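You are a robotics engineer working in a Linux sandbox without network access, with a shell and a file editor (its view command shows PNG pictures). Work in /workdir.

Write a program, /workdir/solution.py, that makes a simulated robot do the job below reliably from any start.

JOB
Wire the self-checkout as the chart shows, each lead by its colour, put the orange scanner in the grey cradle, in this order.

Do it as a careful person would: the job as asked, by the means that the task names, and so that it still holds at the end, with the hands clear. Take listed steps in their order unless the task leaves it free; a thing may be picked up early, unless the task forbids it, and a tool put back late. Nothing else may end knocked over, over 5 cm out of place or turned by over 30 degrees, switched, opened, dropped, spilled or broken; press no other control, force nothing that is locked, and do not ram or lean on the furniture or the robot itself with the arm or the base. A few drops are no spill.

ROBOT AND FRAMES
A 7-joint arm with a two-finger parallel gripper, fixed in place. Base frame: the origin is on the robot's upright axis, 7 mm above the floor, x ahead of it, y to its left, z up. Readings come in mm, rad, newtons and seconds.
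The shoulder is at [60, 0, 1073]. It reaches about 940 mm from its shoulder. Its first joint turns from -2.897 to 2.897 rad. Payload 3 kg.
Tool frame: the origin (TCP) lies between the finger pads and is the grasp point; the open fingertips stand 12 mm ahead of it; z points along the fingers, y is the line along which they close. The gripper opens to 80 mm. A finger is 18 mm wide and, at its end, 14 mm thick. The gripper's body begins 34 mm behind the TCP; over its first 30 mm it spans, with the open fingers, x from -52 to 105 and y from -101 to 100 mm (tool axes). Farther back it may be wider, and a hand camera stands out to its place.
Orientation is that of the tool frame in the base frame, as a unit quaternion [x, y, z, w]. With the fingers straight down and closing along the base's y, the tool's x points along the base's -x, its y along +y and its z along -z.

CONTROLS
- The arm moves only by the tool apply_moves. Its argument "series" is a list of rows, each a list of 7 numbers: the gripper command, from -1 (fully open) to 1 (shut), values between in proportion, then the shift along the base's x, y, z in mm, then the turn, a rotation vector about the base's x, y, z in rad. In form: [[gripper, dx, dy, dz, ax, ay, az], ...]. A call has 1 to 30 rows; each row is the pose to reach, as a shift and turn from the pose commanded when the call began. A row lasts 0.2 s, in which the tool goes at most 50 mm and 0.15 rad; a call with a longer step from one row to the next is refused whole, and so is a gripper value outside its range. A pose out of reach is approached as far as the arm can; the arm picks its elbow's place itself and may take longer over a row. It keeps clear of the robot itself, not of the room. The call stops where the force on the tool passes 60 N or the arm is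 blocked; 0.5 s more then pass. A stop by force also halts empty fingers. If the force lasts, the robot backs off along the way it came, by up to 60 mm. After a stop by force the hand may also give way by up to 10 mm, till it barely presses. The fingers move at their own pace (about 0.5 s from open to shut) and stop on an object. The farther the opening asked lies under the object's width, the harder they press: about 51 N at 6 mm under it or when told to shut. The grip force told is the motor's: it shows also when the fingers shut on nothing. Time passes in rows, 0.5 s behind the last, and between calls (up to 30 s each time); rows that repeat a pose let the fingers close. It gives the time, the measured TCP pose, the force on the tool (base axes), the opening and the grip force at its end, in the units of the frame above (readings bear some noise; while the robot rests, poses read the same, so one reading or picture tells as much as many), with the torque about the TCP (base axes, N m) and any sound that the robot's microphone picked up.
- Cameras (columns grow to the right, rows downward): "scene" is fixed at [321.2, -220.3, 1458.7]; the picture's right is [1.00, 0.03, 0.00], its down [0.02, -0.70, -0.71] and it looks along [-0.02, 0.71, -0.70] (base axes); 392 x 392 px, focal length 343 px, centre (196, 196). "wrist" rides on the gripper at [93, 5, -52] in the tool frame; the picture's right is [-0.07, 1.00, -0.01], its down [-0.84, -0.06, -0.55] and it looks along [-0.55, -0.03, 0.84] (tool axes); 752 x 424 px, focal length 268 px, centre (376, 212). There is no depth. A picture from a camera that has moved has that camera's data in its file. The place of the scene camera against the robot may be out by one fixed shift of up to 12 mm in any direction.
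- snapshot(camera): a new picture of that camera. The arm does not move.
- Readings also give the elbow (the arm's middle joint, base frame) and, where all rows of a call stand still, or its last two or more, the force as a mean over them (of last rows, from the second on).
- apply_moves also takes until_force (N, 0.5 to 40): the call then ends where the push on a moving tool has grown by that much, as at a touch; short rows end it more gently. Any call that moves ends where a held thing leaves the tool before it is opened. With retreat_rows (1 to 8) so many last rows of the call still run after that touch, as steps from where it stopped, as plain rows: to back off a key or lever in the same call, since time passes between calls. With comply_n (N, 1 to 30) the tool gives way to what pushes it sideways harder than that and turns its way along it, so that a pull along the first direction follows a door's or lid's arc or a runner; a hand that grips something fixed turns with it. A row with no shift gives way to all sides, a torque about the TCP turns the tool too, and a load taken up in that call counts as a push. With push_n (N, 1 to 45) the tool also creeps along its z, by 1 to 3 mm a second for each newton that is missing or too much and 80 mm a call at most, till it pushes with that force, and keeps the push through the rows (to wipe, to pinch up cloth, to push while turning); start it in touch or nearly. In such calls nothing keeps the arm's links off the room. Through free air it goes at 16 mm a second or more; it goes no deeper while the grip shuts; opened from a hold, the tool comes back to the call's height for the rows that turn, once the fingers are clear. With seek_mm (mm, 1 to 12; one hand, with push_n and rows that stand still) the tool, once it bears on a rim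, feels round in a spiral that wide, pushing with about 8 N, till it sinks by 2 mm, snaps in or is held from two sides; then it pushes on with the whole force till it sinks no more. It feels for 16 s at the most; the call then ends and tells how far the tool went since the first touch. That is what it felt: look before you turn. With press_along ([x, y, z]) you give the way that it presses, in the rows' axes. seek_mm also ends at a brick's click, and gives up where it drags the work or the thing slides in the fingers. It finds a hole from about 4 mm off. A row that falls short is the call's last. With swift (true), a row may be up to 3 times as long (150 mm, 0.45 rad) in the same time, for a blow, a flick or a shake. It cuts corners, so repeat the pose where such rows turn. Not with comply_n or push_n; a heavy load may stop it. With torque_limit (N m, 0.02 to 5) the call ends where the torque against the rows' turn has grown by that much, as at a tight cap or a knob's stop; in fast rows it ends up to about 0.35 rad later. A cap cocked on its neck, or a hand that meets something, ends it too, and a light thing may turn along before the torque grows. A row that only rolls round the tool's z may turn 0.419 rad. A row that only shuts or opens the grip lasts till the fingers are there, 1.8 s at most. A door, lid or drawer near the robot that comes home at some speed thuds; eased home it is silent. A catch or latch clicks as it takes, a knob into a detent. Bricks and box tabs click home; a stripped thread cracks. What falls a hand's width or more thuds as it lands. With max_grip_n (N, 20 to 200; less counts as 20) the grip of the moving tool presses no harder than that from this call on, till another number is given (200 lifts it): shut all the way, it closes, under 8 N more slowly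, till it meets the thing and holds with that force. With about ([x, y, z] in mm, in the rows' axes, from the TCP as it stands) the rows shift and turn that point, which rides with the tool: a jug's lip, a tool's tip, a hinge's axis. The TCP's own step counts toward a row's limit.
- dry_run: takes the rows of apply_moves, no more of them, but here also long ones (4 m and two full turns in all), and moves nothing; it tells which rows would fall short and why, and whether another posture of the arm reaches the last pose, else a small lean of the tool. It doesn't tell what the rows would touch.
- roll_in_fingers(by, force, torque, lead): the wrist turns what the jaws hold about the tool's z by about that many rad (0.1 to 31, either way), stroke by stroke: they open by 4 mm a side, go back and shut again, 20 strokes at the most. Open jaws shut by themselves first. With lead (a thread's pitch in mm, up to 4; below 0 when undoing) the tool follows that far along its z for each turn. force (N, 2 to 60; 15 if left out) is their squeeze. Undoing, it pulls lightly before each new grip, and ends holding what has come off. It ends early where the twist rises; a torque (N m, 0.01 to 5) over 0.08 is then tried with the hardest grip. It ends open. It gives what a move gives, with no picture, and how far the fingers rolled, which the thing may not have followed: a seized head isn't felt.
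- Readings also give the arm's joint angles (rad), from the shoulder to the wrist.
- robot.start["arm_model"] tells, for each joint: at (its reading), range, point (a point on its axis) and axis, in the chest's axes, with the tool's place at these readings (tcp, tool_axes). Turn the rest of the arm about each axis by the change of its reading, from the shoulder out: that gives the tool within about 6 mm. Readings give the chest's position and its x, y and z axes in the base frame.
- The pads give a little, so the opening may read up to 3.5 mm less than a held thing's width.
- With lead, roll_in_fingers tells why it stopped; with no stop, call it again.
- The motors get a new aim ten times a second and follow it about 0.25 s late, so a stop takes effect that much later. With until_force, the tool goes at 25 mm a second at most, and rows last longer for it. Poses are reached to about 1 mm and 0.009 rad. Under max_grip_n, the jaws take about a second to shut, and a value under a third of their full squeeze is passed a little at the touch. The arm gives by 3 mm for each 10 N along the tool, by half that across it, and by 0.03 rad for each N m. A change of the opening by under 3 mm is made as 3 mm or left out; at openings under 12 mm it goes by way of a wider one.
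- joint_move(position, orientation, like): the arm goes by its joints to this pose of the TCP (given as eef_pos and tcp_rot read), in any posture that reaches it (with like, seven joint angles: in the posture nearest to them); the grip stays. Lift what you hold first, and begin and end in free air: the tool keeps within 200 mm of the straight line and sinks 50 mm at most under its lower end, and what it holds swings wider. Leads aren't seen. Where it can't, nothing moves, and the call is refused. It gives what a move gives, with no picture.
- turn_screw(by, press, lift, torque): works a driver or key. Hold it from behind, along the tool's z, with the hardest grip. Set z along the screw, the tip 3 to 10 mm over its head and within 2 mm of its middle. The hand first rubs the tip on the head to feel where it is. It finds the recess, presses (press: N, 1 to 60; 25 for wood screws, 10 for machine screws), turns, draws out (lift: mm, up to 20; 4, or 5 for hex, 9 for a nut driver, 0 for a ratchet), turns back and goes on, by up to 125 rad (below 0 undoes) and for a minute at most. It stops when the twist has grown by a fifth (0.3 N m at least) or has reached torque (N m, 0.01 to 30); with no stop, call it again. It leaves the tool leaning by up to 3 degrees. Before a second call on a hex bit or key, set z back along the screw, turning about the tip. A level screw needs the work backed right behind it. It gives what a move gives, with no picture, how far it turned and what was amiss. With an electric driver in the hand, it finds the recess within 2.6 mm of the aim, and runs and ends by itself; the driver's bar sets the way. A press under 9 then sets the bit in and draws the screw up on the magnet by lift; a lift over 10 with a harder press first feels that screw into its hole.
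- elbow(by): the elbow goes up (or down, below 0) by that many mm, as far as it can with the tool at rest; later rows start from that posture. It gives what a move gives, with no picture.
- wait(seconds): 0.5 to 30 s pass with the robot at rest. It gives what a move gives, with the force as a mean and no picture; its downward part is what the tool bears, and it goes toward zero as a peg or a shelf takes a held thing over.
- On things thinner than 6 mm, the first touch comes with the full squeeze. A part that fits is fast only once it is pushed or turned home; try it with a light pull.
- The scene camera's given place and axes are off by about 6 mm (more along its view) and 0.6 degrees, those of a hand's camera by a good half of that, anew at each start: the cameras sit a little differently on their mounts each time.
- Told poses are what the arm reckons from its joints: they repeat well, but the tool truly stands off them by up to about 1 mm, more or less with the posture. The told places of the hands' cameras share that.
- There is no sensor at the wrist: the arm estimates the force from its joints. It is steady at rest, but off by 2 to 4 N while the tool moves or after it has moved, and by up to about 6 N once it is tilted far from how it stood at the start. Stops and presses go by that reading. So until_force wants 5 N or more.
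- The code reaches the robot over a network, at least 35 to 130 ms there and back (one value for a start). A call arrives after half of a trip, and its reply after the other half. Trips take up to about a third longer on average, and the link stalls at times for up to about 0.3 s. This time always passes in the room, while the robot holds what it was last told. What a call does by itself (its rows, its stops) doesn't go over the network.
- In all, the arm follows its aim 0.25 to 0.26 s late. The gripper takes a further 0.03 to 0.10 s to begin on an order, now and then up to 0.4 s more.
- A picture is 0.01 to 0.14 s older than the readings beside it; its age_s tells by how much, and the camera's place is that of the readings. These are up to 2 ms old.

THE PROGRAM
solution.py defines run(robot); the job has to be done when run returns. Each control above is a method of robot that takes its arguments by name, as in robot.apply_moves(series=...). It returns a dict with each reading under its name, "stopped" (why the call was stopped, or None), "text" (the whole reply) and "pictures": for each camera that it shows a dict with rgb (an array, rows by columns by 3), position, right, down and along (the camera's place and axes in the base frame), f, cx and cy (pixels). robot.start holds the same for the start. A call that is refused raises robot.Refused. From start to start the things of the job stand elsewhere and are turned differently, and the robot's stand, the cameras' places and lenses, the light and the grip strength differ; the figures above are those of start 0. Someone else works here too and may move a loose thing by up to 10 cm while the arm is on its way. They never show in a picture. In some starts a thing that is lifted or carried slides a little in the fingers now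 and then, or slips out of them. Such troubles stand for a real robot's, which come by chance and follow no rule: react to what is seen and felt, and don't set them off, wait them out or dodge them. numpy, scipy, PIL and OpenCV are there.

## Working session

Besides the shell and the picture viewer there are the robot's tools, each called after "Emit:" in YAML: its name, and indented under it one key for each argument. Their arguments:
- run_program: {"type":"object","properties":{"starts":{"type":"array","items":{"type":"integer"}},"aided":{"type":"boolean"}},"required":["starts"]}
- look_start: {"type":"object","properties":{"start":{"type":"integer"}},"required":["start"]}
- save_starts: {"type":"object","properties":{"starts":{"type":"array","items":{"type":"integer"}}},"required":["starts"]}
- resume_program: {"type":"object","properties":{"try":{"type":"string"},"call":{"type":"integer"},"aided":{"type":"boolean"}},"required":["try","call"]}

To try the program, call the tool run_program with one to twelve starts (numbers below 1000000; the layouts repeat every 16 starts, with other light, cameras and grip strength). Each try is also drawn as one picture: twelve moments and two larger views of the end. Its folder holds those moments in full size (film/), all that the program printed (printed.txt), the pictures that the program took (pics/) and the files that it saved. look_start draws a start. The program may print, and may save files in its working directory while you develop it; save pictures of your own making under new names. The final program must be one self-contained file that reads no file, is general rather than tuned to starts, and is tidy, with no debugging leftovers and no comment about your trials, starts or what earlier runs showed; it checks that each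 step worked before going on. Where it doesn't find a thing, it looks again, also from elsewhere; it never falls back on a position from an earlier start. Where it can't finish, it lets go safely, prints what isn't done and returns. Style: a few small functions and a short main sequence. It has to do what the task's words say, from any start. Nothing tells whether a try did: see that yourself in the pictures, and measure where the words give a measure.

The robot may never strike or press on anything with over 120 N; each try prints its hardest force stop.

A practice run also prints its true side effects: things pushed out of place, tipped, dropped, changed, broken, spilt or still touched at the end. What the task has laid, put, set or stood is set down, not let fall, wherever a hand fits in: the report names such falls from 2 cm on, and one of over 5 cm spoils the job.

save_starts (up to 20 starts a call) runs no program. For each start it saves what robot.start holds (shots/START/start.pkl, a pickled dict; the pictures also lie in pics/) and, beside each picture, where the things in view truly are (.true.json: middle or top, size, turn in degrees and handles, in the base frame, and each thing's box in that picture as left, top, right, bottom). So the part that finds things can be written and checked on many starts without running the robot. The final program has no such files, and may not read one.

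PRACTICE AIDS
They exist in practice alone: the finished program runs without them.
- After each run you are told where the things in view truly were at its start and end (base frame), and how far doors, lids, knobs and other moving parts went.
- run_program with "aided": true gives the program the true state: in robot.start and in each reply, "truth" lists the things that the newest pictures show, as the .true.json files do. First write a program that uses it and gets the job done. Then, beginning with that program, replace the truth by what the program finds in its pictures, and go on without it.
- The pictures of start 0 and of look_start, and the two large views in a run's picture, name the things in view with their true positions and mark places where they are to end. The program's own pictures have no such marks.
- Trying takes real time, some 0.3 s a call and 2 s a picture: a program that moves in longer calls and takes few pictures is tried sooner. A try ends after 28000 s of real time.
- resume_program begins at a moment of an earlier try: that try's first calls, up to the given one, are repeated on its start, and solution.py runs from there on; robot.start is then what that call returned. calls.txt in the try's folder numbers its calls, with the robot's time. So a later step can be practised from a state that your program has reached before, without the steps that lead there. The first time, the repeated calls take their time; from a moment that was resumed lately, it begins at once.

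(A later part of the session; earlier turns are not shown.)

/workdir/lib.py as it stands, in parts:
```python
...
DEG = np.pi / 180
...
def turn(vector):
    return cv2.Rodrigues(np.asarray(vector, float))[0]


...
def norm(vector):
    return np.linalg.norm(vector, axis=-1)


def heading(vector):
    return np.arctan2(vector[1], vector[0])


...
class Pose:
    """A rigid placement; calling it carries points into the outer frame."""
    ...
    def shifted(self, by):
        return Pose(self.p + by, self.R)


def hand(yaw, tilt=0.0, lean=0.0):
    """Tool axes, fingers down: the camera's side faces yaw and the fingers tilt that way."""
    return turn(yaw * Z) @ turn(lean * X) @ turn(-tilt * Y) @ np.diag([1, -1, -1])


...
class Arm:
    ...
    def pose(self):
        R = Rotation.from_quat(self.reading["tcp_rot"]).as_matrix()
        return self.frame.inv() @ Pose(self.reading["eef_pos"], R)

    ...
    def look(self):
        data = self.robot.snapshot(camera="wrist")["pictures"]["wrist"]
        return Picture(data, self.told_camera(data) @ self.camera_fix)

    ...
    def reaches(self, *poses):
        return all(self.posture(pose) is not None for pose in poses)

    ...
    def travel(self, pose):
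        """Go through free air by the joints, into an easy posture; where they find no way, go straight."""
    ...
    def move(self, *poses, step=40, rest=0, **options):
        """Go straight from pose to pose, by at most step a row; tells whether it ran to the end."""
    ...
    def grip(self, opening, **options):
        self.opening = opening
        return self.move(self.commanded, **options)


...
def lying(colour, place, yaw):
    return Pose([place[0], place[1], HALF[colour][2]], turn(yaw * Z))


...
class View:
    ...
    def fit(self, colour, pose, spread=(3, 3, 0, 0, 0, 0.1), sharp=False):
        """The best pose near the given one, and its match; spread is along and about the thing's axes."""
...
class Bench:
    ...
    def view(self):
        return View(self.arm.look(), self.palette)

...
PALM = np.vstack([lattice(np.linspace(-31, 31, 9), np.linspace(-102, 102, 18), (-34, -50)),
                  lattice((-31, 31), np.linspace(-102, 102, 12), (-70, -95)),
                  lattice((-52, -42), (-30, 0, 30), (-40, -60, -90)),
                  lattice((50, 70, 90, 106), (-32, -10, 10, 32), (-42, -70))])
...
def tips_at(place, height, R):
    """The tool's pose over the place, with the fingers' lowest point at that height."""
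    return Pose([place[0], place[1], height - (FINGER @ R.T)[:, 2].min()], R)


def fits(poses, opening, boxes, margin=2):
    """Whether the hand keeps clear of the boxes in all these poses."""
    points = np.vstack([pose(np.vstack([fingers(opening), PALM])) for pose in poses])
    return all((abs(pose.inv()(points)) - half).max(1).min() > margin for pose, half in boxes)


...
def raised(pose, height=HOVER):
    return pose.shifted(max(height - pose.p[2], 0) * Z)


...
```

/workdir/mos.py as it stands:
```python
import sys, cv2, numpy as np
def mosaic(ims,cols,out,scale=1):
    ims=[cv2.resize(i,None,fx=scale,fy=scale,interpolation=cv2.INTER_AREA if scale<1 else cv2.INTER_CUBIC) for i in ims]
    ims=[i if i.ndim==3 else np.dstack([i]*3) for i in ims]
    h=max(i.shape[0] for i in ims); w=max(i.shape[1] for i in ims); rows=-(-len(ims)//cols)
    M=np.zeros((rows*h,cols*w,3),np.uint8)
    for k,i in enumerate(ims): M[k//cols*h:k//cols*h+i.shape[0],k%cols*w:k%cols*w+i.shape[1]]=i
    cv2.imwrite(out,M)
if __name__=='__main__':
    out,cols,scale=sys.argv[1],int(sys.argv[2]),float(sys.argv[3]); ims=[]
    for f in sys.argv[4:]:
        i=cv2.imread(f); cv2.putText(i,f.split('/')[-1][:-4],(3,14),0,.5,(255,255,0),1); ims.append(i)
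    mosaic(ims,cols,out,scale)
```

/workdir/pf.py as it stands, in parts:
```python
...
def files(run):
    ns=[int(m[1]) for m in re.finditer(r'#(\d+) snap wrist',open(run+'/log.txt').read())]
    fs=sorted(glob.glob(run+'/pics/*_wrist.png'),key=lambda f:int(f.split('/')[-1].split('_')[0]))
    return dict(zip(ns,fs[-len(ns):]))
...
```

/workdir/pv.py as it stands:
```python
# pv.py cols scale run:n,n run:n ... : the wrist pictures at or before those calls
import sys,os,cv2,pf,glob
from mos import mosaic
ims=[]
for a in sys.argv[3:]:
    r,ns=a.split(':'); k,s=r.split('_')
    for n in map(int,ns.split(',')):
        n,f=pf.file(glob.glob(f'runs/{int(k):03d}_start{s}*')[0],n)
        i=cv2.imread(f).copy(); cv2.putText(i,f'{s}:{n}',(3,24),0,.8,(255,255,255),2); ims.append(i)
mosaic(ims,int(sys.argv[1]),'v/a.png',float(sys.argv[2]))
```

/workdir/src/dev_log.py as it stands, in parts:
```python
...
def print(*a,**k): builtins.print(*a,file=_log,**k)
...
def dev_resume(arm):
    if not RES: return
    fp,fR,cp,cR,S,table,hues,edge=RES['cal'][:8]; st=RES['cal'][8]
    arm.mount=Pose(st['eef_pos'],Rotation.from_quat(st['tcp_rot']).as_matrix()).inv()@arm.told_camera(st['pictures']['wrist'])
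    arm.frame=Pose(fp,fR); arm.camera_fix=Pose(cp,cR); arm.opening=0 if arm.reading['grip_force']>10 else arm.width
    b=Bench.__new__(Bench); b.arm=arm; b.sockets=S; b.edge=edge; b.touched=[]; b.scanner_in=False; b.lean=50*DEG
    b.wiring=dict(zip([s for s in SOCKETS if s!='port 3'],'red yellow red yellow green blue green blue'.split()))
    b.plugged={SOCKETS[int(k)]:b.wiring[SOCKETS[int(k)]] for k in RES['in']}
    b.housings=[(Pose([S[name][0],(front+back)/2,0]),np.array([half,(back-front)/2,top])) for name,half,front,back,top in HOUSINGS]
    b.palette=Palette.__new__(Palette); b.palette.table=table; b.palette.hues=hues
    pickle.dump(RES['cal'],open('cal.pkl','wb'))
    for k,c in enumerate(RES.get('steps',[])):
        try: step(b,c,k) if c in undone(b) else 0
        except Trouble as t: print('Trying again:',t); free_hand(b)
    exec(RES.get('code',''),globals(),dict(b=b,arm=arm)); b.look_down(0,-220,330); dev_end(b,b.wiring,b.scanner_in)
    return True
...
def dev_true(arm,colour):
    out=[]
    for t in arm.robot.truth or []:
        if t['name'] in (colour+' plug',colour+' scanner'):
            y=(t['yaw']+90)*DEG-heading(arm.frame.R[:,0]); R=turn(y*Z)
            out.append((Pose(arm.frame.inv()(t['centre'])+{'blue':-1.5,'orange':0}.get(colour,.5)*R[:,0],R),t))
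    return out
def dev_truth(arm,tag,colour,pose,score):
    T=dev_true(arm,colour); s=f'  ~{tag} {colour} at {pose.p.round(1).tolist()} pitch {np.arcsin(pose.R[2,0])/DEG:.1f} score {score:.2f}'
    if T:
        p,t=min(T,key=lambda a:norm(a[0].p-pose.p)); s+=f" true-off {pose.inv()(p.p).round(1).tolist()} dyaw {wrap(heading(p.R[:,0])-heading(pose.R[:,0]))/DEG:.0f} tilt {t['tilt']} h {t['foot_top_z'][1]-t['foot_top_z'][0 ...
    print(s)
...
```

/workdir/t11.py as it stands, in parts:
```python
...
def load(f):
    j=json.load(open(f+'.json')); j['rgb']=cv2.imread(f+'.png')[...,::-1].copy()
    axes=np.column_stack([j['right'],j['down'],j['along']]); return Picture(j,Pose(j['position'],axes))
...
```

```bash
cd /workdir && cat > resume.txt <<'E'
dict(run='045_start134',steps=[],code='''
globals().update(arm=arm,b=b)
def T():
    arm.look(); dev_truth(arm,'x','red',arm.pose,0)
globals().update(T=T)
arm.grip(30)
for side in (1,-1):
    arm.move(raised(arm.pose,70)); T()
    p,t=min(dev_true(arm,'red'),key=lambda a:norm(a[0].p-arm.pose.p))
    y=heading(p.R[:,0]); y=y if abs(y)<1.6 else y+np.pi
    R=hand(y+90*DEG,30*DEG); way=side*turn(y*Z)@Y
    edge=min((R@[s*9,0,12] for s in (-1,1)),key=lambda e:e[2])
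    g=Pose(p.p*[1,1,0]+18*Z-edge,R); arm.grip(0); arm.travel(raised(g)); arm.move(g.shifted(8*Z)); arm.move(g.shifted(-4*Z),step=2,until_force=5)
    print('TIP',side,g.p)
    g=arm.pose
    arm.move(g.shifted(-1.5*Z),g.shifted(7*way-1*Z),step=2); T()
    arm.move(g.shifted(14*way-3*Z),step=2); T()
    arm.move(g.shifted(19*way-7*Z),step=2); T()
    arm.move(g.shifted(19*way+20*Z),step=5); T()
arm.grip(30)
''',**{'in':''})
E
sed -i 's/globals(),dict(b=b,arm=arm))/{**globals(),"b":b,"arm":arm})/' src/dev_log.py; ./mk
```

```text
(no output)
```

Emit:
resume_program:
  try: "045_start134"
  call: 376
  aided: true

```text
start 134: the program ran to its end; ended at 772 s after 32 calls; force stops 1, the hardest at 60 N; side effects: none; picture: runs/050_start134/film.png
truly, at the start (base frame, mm): red lead middle [456.0, -209.0, 750.0]; red plug middle [443.0, -57.0, 752.0], turned -5.0 degrees; red plug middle [498.0, -62.0, 752.0], turned -6.0 degrees; yellow lead middle [466.0, 295.0, 749.0]; yellow plug middle [505.0, 133.0, 752.0], turned -132.0 degrees; yellow plug middle [553.0, 194.0, 752.0], turned -176.0 degrees; green lead middle [415.0, 137.0, 750.0]; green plug middle [403.0, -30.0, 752.0], turned 164.0 degrees; green plug middle [400.0, 13.0, 752.0], turned 172.0 degrees; blue lead middle [474.0, -290.0, 751.0]; blue plug middle [545.0, -179.0, 755.0], turned -17.0 degrees; blue plug middle [571.0, -162.0, 753.0], turned -26.0 degrees; orange scanner middle [585.0, -30.0, 759.0], turned -163.0 degrees; grey cradle top [691.0, 207.0, 792.0], turned -91.0 degrees
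truly, at the end (base frame, mm): red lead middle [462.0, 208.0, 758.0]; red plug middle [612.0, 352.0, 776.0], turned -90.0 degrees; red plug middle [408.0, 26.0, 755.0], turned 71.0 degrees; yellow lead middle [477.0, 171.0, 763.0]; yellow plug middle [607.0, 49.0, 776.0], turned -93.0 degrees; yellow plug middle [610.0, 208.0, 776.0], turned -91.0 degrees; green lead middle [439.0, 522.0, 749.0]; green plug middle [377.0, 352.0, 752.0], turned 168.0 degrees; green plug middle [459.0, 409.0, 752.0], turned 143.0 degrees; blue lead middle [415.0, 121.0, 750.0]; blue plug middle [528.0, 267.0, 754.0], turned -56.0 degrees; blue plug middle [532.0, -63.0, 753.0], turned -151.0 degrees; grey cradle top [691.0, 207.0, 792.0], turned -91.0 degrees
RESULT 0 False
```

```bash
cd /workdir && ./rl 160 | grep -v snap | sed -E 's/ r=\[[^]]*\]//; s/at \[.*score 0.00//; s/ w=.*//' | tr '\n' ' ' | tr -s ' '
```

```text
 #1 p=[7.5 -208.8 21.5] F=[1.7 0.4 0.1] #2 p=[7.9 -208.8 69.3] F=[-0.3 -0.6 -0.4] ~x red true-off [2.6 0.8 60.5] dyaw -121 tilt 90 h 18 #4 p=[7.6 -208.4 69.3] F=[-0.2 -0.7 -0.7] #5 joint p=[8.5 -208.1 100.6] F=[-0.4 -0.5 -2.3] #6 p=[8.8 -208.3 41.1] F=[0.6 0.8 -1.4] #7 p=[9.4 -208.7 34.3] F=[-0.2 -1.7 -1.2] TIP 1 [ 8.82 -208.58 32.89] #8 p=[3.6 -206.9 32.5] F=[1.3 -0.5 3.3] ~x red true-off [-12.4 0.1 20.2] dyaw 54 tilt 90 h 18 #10 p=[-1.7 -205.4 32.5] F=[3.0 -1.0 8.9] ~x red true-off [-12.6 0.5 20.1] dyaw 76 tilt 90 h 18 #12 p=[-4.3 -204.1 32.4] F=[9.2 -4.4 21.9] ~x red true-off [-12.8 0.4 19.9] dyaw 46 tilt 90 h 18 #14 p=[-9.2 -204.0 53.2] F=[0.1 -0.7 -1.7] ~x red true-off [-26.4 1.2 36.0] dyaw 138 tilt 90 h 18 #16 p=[-9.8 -204.6 68.1] F=[-0.1 -1.7 0.3] ~x red true-off [-34.2 2.1 48.8] dyaw 138 tilt 90 h 18 #18 p=[-9.6 -204.6 68.3] F=[0.0 -1.8 0.2] #19 joint p=[-2.7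 -203.1 99.7] F=[1.9 -0.6 -0.2] #20 p=[-2.8 -202.9 40.5] F=[-0.4 1.2 -0.2] #21 p=[-3.3 -203.7 32.8] F=[0.2 1.6 1.7] TIP -1 [ -2.57 -203.24 32.89] #22 p=[-8.5 -206.8 32.7] F=[1.4 2.6 1.1] ~x red true-off [-12.2 -0.2 20.5] dyaw -20 tilt 90 h 18 #24 p=[-14.0 -209.5 32.4] F=[4.4 4.0 7.7] ~x red true-off [-12.0 0.5 20.3] dyaw -31 tilt 90 h 18 #26 p=[-16.0 -210.3 32.6] F=[11.7 5.2 20.0] ~x red true-off [-12.5 1.0 20.3] dyaw -64 tilt 90 h 18 #28 p=[-19.7 -213.5 52.9] F=[-0.5 1.2 -2.0] ~x red true-off [-20.3 4.8 39.2] dyaw -140 tilt 90 h 18 #30 p=[-19.6 -213.4 52.7] F=[-0.4 1.1 -2.0] #31 joint p=[-2.3 -144.2 254.0] F=[0.1 1.8 0.7] RESULT 0 False 772.0 
```

```bash
cd /workdir && cat > resume.txt <<'E'
dict(run='045_start134',steps=[],code='''
C='red'
def T():
    arm.look(); dev_truth(arm,'x',C,arm.pose,0)
def tip(side,lean):
    up=raised(arm.pose,62)
    for swing in (0,-30,30,-60,60,-90,90):
        R=hand(heading(up.R[:,0])+swing*DEG,lean=side*lean*DEG)
        l=Pose([*up.p[:2],10-(PALM@R.T)[:,2].min()],R)
        if fits([l],50,b.housings) and arm.reaches(l): break
    else: print('NONE'); return
    print('TIP',side,swing,round(heading(up.R[:,0])/DEG))
    up=Pose(l.p,turn(swing*DEG*Z)@up.R)
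    arm.move(up,l,step=10)
    arm.grip(23); T()
    arm.grip(0,max_grip_n=20); T(); print('WIDTH',arm.width)
    arm.move(up,up.shifted((25-up.p[2])*Z),step=10)
    arm.grip(30); arm.move(up)
def again():
    arm.look()
    p,t=min(dev_true(arm,C),key=lambda a:norm(a[0].p-arm.pose.p))
    y=heading(p.R[:,0]); y=y if abs(y)<1.6 else y+np.pi
    y=heading(b.view().fit(C,lying(C,p.p,heading(arm.pose.R[:,0])),(3,3,0,0,0,.8))[0].R[:,0])
    g=tips_at(p.p,1,hand(y)); arm.grip(30); arm.travel(raised(g)); arm.move(g,step=10); arm.grip(0,max_grip_n=20)
for side in (1,-1):
    tip(side,70); again()
arm.grip(30)
''',**{'in':''})
E
```

```text
(no output)
```

Emit:
resume_program:
  try: "045_start134"
  call: 373
  aided: true

```text
start 134: the program ran to its end; ended at 780 s after 31 calls; force stops 0; side effects: none; picture: runs/051_start134/film.png
truly, at the start (base frame, mm): red lead middle [456.0, -209.0, 750.0]; red plug middle [443.0, -57.0, 752.0], turned -5.0 degrees; red plug middle [498.0, -62.0, 752.0], turned -6.0 degrees; yellow lead middle [466.0, 295.0, 749.0]; yellow plug middle [505.0, 133.0, 752.0], turned -132.0 degrees; yellow plug middle [553.0, 194.0, 752.0], turned -176.0 degrees; green lead middle [415.0, 137.0, 750.0]; green plug middle [403.0, -30.0, 752.0], turned 164.0 degrees; green plug middle [400.0, 13.0, 752.0], turned 172.0 degrees; blue lead middle [474.0, -290.0, 751.0]; blue plug middle [545.0, -179.0, 755.0], turned -17.0 degrees; blue plug middle [571.0, -162.0, 753.0], turned -26.0 degrees; orange scanner middle [585.0, -30.0, 759.0], turned -163.0 degrees; grey cradle top [691.0, 207.0, 792.0], turned -91.0 degrees
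truly, at the end (base frame, mm): red lead middle [463.0, 205.0, 760.0]; red plug middle [612.0, 352.0, 776.0], turned -90.0 degrees; red plug middle [426.0, 11.0, 755.0], turned 43.0 degrees; yellow lead middle [472.0, 166.0, 762.0]; yellow plug middle [607.0, 49.0, 776.0], turned -93.0 degrees; yellow plug middle [610.0, 208.0, 776.0], turned -91.0 degrees; green lead middle [439.0, 522.0, 749.0]; green plug middle [377.0, 352.0, 752.0], turned 168.0 degrees; green plug middle [459.0, 409.0, 752.0], turned 143.0 degrees; blue lead middle [415.0, 121.0, 750.0]; blue plug middle [528.0, 267.0, 754.0], turned -56.0 degrees; blue plug middle [532.0, -63.0, 753.0], turned -150.0 degrees; grey cradle top [691.0, 207.0, 792.0], turned -91.0 degrees
RESULT 0 False
```

```bash
cd /workdir && ./rl 160 | grep -E "TIP|~|snap|leant|reach|WIDTH|NONE" | sed -E 's/ r=\[[^]]*\]//; s/at \[.*score 0.00//; s/snap wrist//' | tr '\n' ' ' | tr -s ' '; python3 pv.py 4 0.52 51_134:3,5,17,19
```

```text
TIP 1 30 14 #3 ~x red true-off [-5.4 3.1 6.5] dyaw -62 tilt 124 h 45 #5 ~x red true-off [-5.4 0.6 7.1] dyaw -52 tilt 105 h 28 WIDTH 12.1 #9 #10 TIP -1 0 22 #17 ~x red true-off [-4.1 -1.1 6.2] dyaw -168 tilt 108 h 35 #19 ~x red true-off [-7.1 0.5 7.7] dyaw 179 tilt 89 h 18 WIDTH 11.7 #23 #24 #31 
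```

View /workdir/v/a.png

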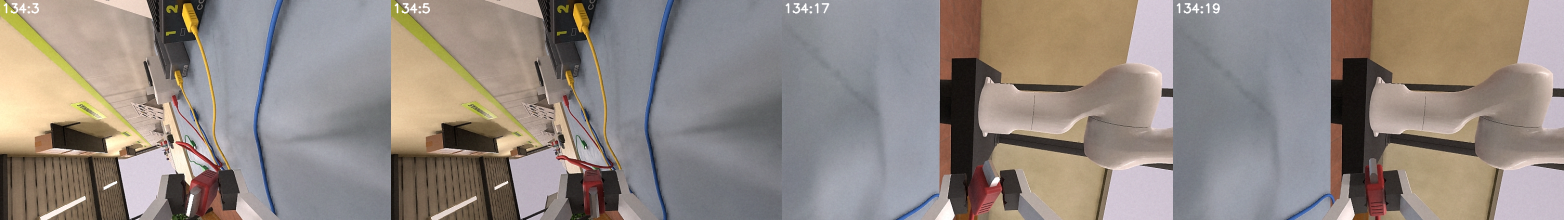

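```bash
cd /workdir && python3 pv.py 2 1.0 45_134:324,367,409 45_137:356; grep -o "'name': 'red lead'[^}]*}" -m1 -r shots/0/pics/*.json | head -1; python3 -c "
import json;print([t for t in json.load(open('shots/6/pics/000_wrist.true.json')) if 'red' in t['name']])" 2>&1 | cut -c1-900
```

```text
Traceback (most recent call last):
  File "<string>", line 2, in <module>
    import json;print([t for t in json.load(open('shots/6/pics/000_wrist.true.json')) if 'red' in t['name']])
                                                                                                  ~^^^^^^^^
TypeError: string indices must be integers, not 'str'
```

View /workdir/v/a.png

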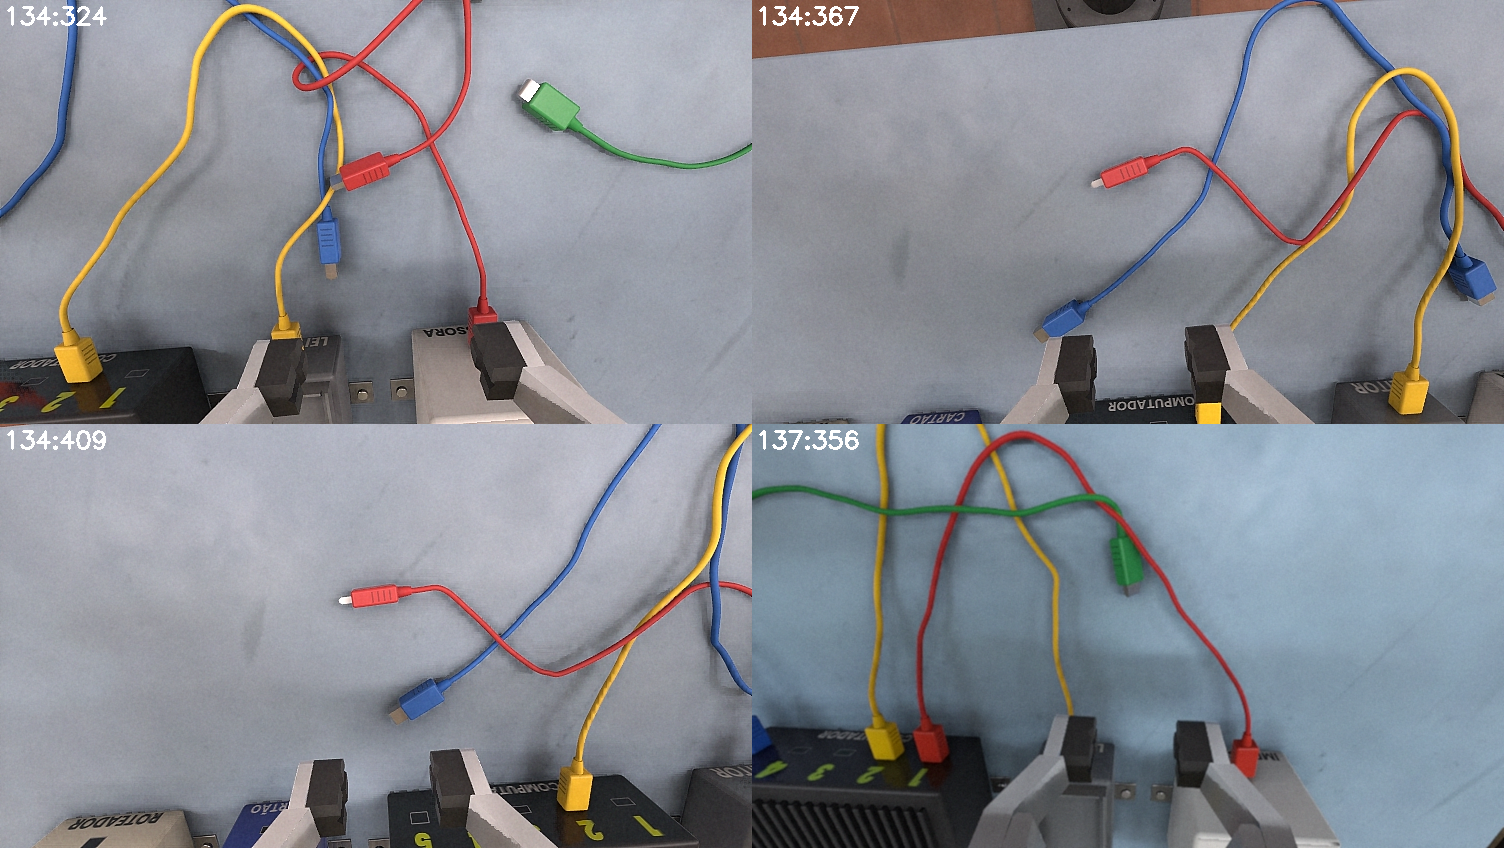

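```bash
cd /workdir && rm -f resume.txt && wc -l src/* && cat src/a_base.py src/b_arm.py
```

```text
   71 src/a_base.py
  170 src/b_arm.py
  137 src/c_survey.py
  136 src/d_see.py
   67 src/dev_log.py
  191 src/e_bench.py
  182 src/f_plan.py
  466 src/g_act.py
   21 src/x1.py
   35 src/x2.py
   21 src/x3.py
   51 src/x4.py
 1548 total
"""Wire the self-checkout as its chart shows, then put the scanner in its cradle.

Lengths are in mm, angles in rad. The "bench" frame has its origin on the table
under the computer's middle socket, x along the row of devices to the right,
y into the sockets and z up.
"""
from collections import Counter, namedtuple
from contextlib import suppress
from functools import cache
from itertools import combinations, groupby, pairwise, product

import cv2
import numpy as np
from scipy import ndimage
from scipy.optimize import least_squares
from scipy.spatial.transform import Rotation

X, Y, Z = np.eye(3)
DEG = np.pi / 180


class Trouble(Exception):
    """A step did not work."""


# ---------------------------------------------------------------- poses

def turn(vector):
    return cv2.Rodrigues(np.asarray(vector, float))[0]


def rotvec(matrix):
    return Rotation.from_matrix(matrix).as_rotvec()


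def norm(vector):
    return np.linalg.norm(vector, axis=-1)


def heading(vector):
    return np.arctan2(vector[1], vector[0])


def wrap(angle):
    return (angle + np.pi) % (2 * np.pi) - np.pi


class Pose:
    """A rigid placement; calling it carries points into the outer frame."""

    def __init__(self, p=(0, 0, 0), R=np.eye(3)):
        self.p, self.R = np.array(p, float), np.array(R, float)

    def __call__(self, points):
        return np.asarray(points) @ self.R.T + self.p

    def __matmul__(self, other):
        return Pose(self(other.p), self.R @ other.R)

    def inv(self):
        return Pose(-self.p @ self.R, self.R.T)

    def shifted(self, by):
        return Pose(self.p + by, self.R)


def hand(yaw, tilt=0.0, lean=0.0):
    """Tool axes, fingers down: the camera's side faces yaw and the fingers tilt that way."""
    return turn(yaw * Z) @ turn(lean * X) @ turn(-tilt * Y) @ np.diag([1, -1, -1])


# ---------------------------------------------------------------- the arm

class Picture:
    """A picture of the hand camera with the camera's pose."""

    def __init__(self, data, pose):
        self.rgb, self.f, self.pose = data["rgb"], data["f"], pose
        self.centre = np.array([data["cx"], data["cy"]]) - 0.5

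    def pixels(self, points, pose=None):
        seen = (pose or self.pose).inv()(points)
        return seen[..., :2] / np.maximum(seen[..., 2:], 1) * self.f + self.centre

    def on_level(self, pixels, z):
        """Where the pixels' rays meet the level plane at height z."""
        flat = (np.asarray(pixels) - self.centre) / self.f
        rays = np.concatenate([flat, np.ones_like(flat[..., :1])], -1) @ self.pose.R.T
        return self.pose.p + rays * (z - self.pose.p[2]) / rays[..., 2:]

    def sample(self, image, grid, outside=0):
        """The image's values at a 2-D grid of points in space."""
        at = self.pixels(grid).astype(np.float32)
        return cv2.remap(image, at[..., 0], at[..., 1], cv2.INTER_LINEAR, borderValue=outside)


class Arm:
    """The robot, moved and read in a frame of choice (at first its base frame)."""

    def __init__(self, robot):
        self.robot, self.reading = robot, robot.start
        self.model = {key: np.array(value) for key, value in robot.start["arm_model"].items()}
        self.chest = Pose(robot.start["chest position"], np.transpose(robot.start["chest axes"]))
        self.frame, self.camera_fix, self.opening, self.heard = Pose(), Pose(), 80, Counter()
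        self.aim = self.pose
        self.mount = self.pose.inv() @ self.told_camera(robot.start["pictures"]["wrist"])

    @property
    def pose(self):
        R = Rotation.from_quat(self.reading["tcp_rot"]).as_matrix()
        return self.frame.inv() @ Pose(self.reading["eef_pos"], R)

    @property
    def commanded(self):
        return self.frame.inv() @ self.aim

    @property
    def force(self):
        return self.reading["force"] @ self.frame.R

    @property
    def width(self):
        return self.reading["grip_width"]

    @property
    def shoulder(self):
        return self.frame.inv()(self.chest(self.model["point"][0]))

    def told_camera(self, data):
        axes = np.column_stack([data["right"], data["down"], data["along"]])
        return self.frame.inv() @ Pose(data["position"], turn(rotvec(axes)))

    def look(self):
        data = self.robot.snapshot(camera="wrist")["pictures"]["wrist"]
        return Picture(data, self.told_camera(data) @ self.camera_fix)

    def aimed(self, target, R, distance):
        """The tool pose with axes R whose camera looks at the target from that far."""
        return Pose(target - R @ self.mount(distance * Z), R)

    def kinematics(self, joints):
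        """The tool's pose in the chest's frame, and its Jacobian."""
        link, points, axes = Pose(), [], []
        for angle, point, axis in zip(joints - self.model["at"], self.model["point"], self.model["axis"]):
            points.append(link(point))
            axes.append(link.R @ axis)
            R = turn(angle * axis)
            link = link @ Pose(point - R @ point, R)
        tool = link @ Pose(self.model["tcp"], self.model["tool_axes"].T)
        return tool, np.vstack([np.cross(axes, tool.p - points).T, np.transpose(axes)])

    def bearing_and_roll(self, pose):
        """About how far the first joint, and the last from the middle of its range, turn for the pose."""
        goal = self.chest.inv() @ self.frame @ pose
        bearing = heading(goal.p - self.model["point"][0])
        return bearing, wrap(bearing - heading(-goal.R[:, 0]) - self.model["range"][6].mean())

    def swing(self, start, goal):
        """The turn about the vertical between two poses, the way round that the wrist can go."""
        bearing, roll = np.subtract(self.bearing_and_roll(goal), self.bearing_and_roll(start))
        return bearing - roll

    def posture(self, pose, margin=0.12):
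        """Joint angles for the pose, elbow up and clear of the joints' ends, or None."""
        goal = self.chest.inv() @ self.frame @ pose
        low, high = (self.model["range"] + [margin, -margin]).T
        low[3] = 0.6
        bearing, roll = self.bearing_and_roll(pose)
        liked = np.clip([bearing, 0.6, 0, 2.1, 0, 0.4, roll + (low[6] + high[6]) / 2], low + 0.2, high - 0.2)
        weight, ease = np.repeat([1, 200], 3), np.array([0.3, 0.1, 1, 0.1, 0.5, 0.1, 0.3])

        def misfit(joints):
            tool = self.kinematics(joints)[0]
            return weight * np.r_[tool.p - goal.p, rotvec(tool.R @ goal.R.T)]

        fit = least_squares(
            lambda q: np.r_[misfit(q), ease * (q - liked)], liked,
            lambda q: np.vstack([weight[:, None] * self.kinematics(q)[1], np.diag(ease)]),
            bounds=(low, high), max_nfev=60, ftol=1e-3)
        return fit.x if norm(misfit(fit.x)) < 0.5 else None

    def reaches(self, *poses):
        return all(self.posture(pose) is not None for pose in poses)

    def call(self, control, path, **arguments):
        """Run a control along the path and note the pose it leaves commanded; tells whether it got to the end."""
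        try:
            self.reading = control(**arguments)
        except self.robot.Refused as refusal:
            raise Trouble(f"a move was refused ({refusal})")
        text = self.reading["text"]
        self.heard.update(text.partition("heard:")[2].partition("\n")[0].replace(",", " ").split())
        arrived = not self.reading["stopped"] and "out of reach" not in text
        self.aim = path[-1] if arrived else self.frame @ self.pose
        if "on the row's line" in text:
            line = [Pose(p, last.R) for first, last in pairwise(path) for p in np.linspace(first.p, last.p, 20)]
            self.aim = min(line, key=lambda pose: norm(pose.p - self.aim.p))
        return arrived

    def travel(self, pose):
        """Go through free air by the joints, into an easy posture; where they find no way, go straight."""
        joints, goal, start = self.posture(pose), self.frame @ pose, self.pose
        if joints is None:
            raise Trouble("a pose is out of reach")
        try:
            arrived = self.call(self.robot.joint_move, [goal], position=goal.p.tolist(), like=joints.tolist(),
                                orientation=Rotation.from_matrix(goal.R).as_quat().tolist())
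        except Trouble:
            arrived = self.move(Pose((start.p + pose.p) / 2, turn(self.swing(start, pose) / 2 * Z) @ start.R), pose)
        if not arrived:
            raise Trouble("the arm was stopped on its way")
        if norm(self.pose.p - pose.p) > 1.5:
            print("   OFF", self.pose.p - pose.p, rotvec(self.pose.R @ pose.R.T) / DEG)  # DEV
            self.move(pose)

    def move(self, *poses, step=40, rest=0, **options):
        """Go straight from pose to pose, by at most step a row; tells whether it ran to the end."""
        path = [self.aim]
        for pose in poses:
            last, goal = path[-1], self.frame @ pose
            shift, swing = goal.p - last.p, rotvec(goal.R @ last.R.T)
            count = int(max(norm(shift) / step, norm(swing) / 0.13)) + 1
            path += [Pose(last.p + part * shift, turn(part * swing) @ last.R) for part in np.arange(1, count + 1) / count]
        path += path[-1:] * rest
        for first in range(0, len(path) - 1, 30):
            start, *stretch = path[first:first + 31]
            rows = [[1 - self.opening / 40, *(pose.p - start.p), *rotvec(pose.R @ start.R.T)] for pose in stretch]
            if not self.call(self.robot.apply_moves, [start, *stretch], series=np.array(rows).tolist(), **options):
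                return False
        return True

    def go(self, *poses, **options):
        """A move that has to run to its end."""
        if not self.move(*poses, **options):
            raise Trouble(f"a move ended early ({self.reading['stopped']})")

    def grip(self, opening, **options):
        self.opening = opening
        return self.move(self.commanded, **options)
```

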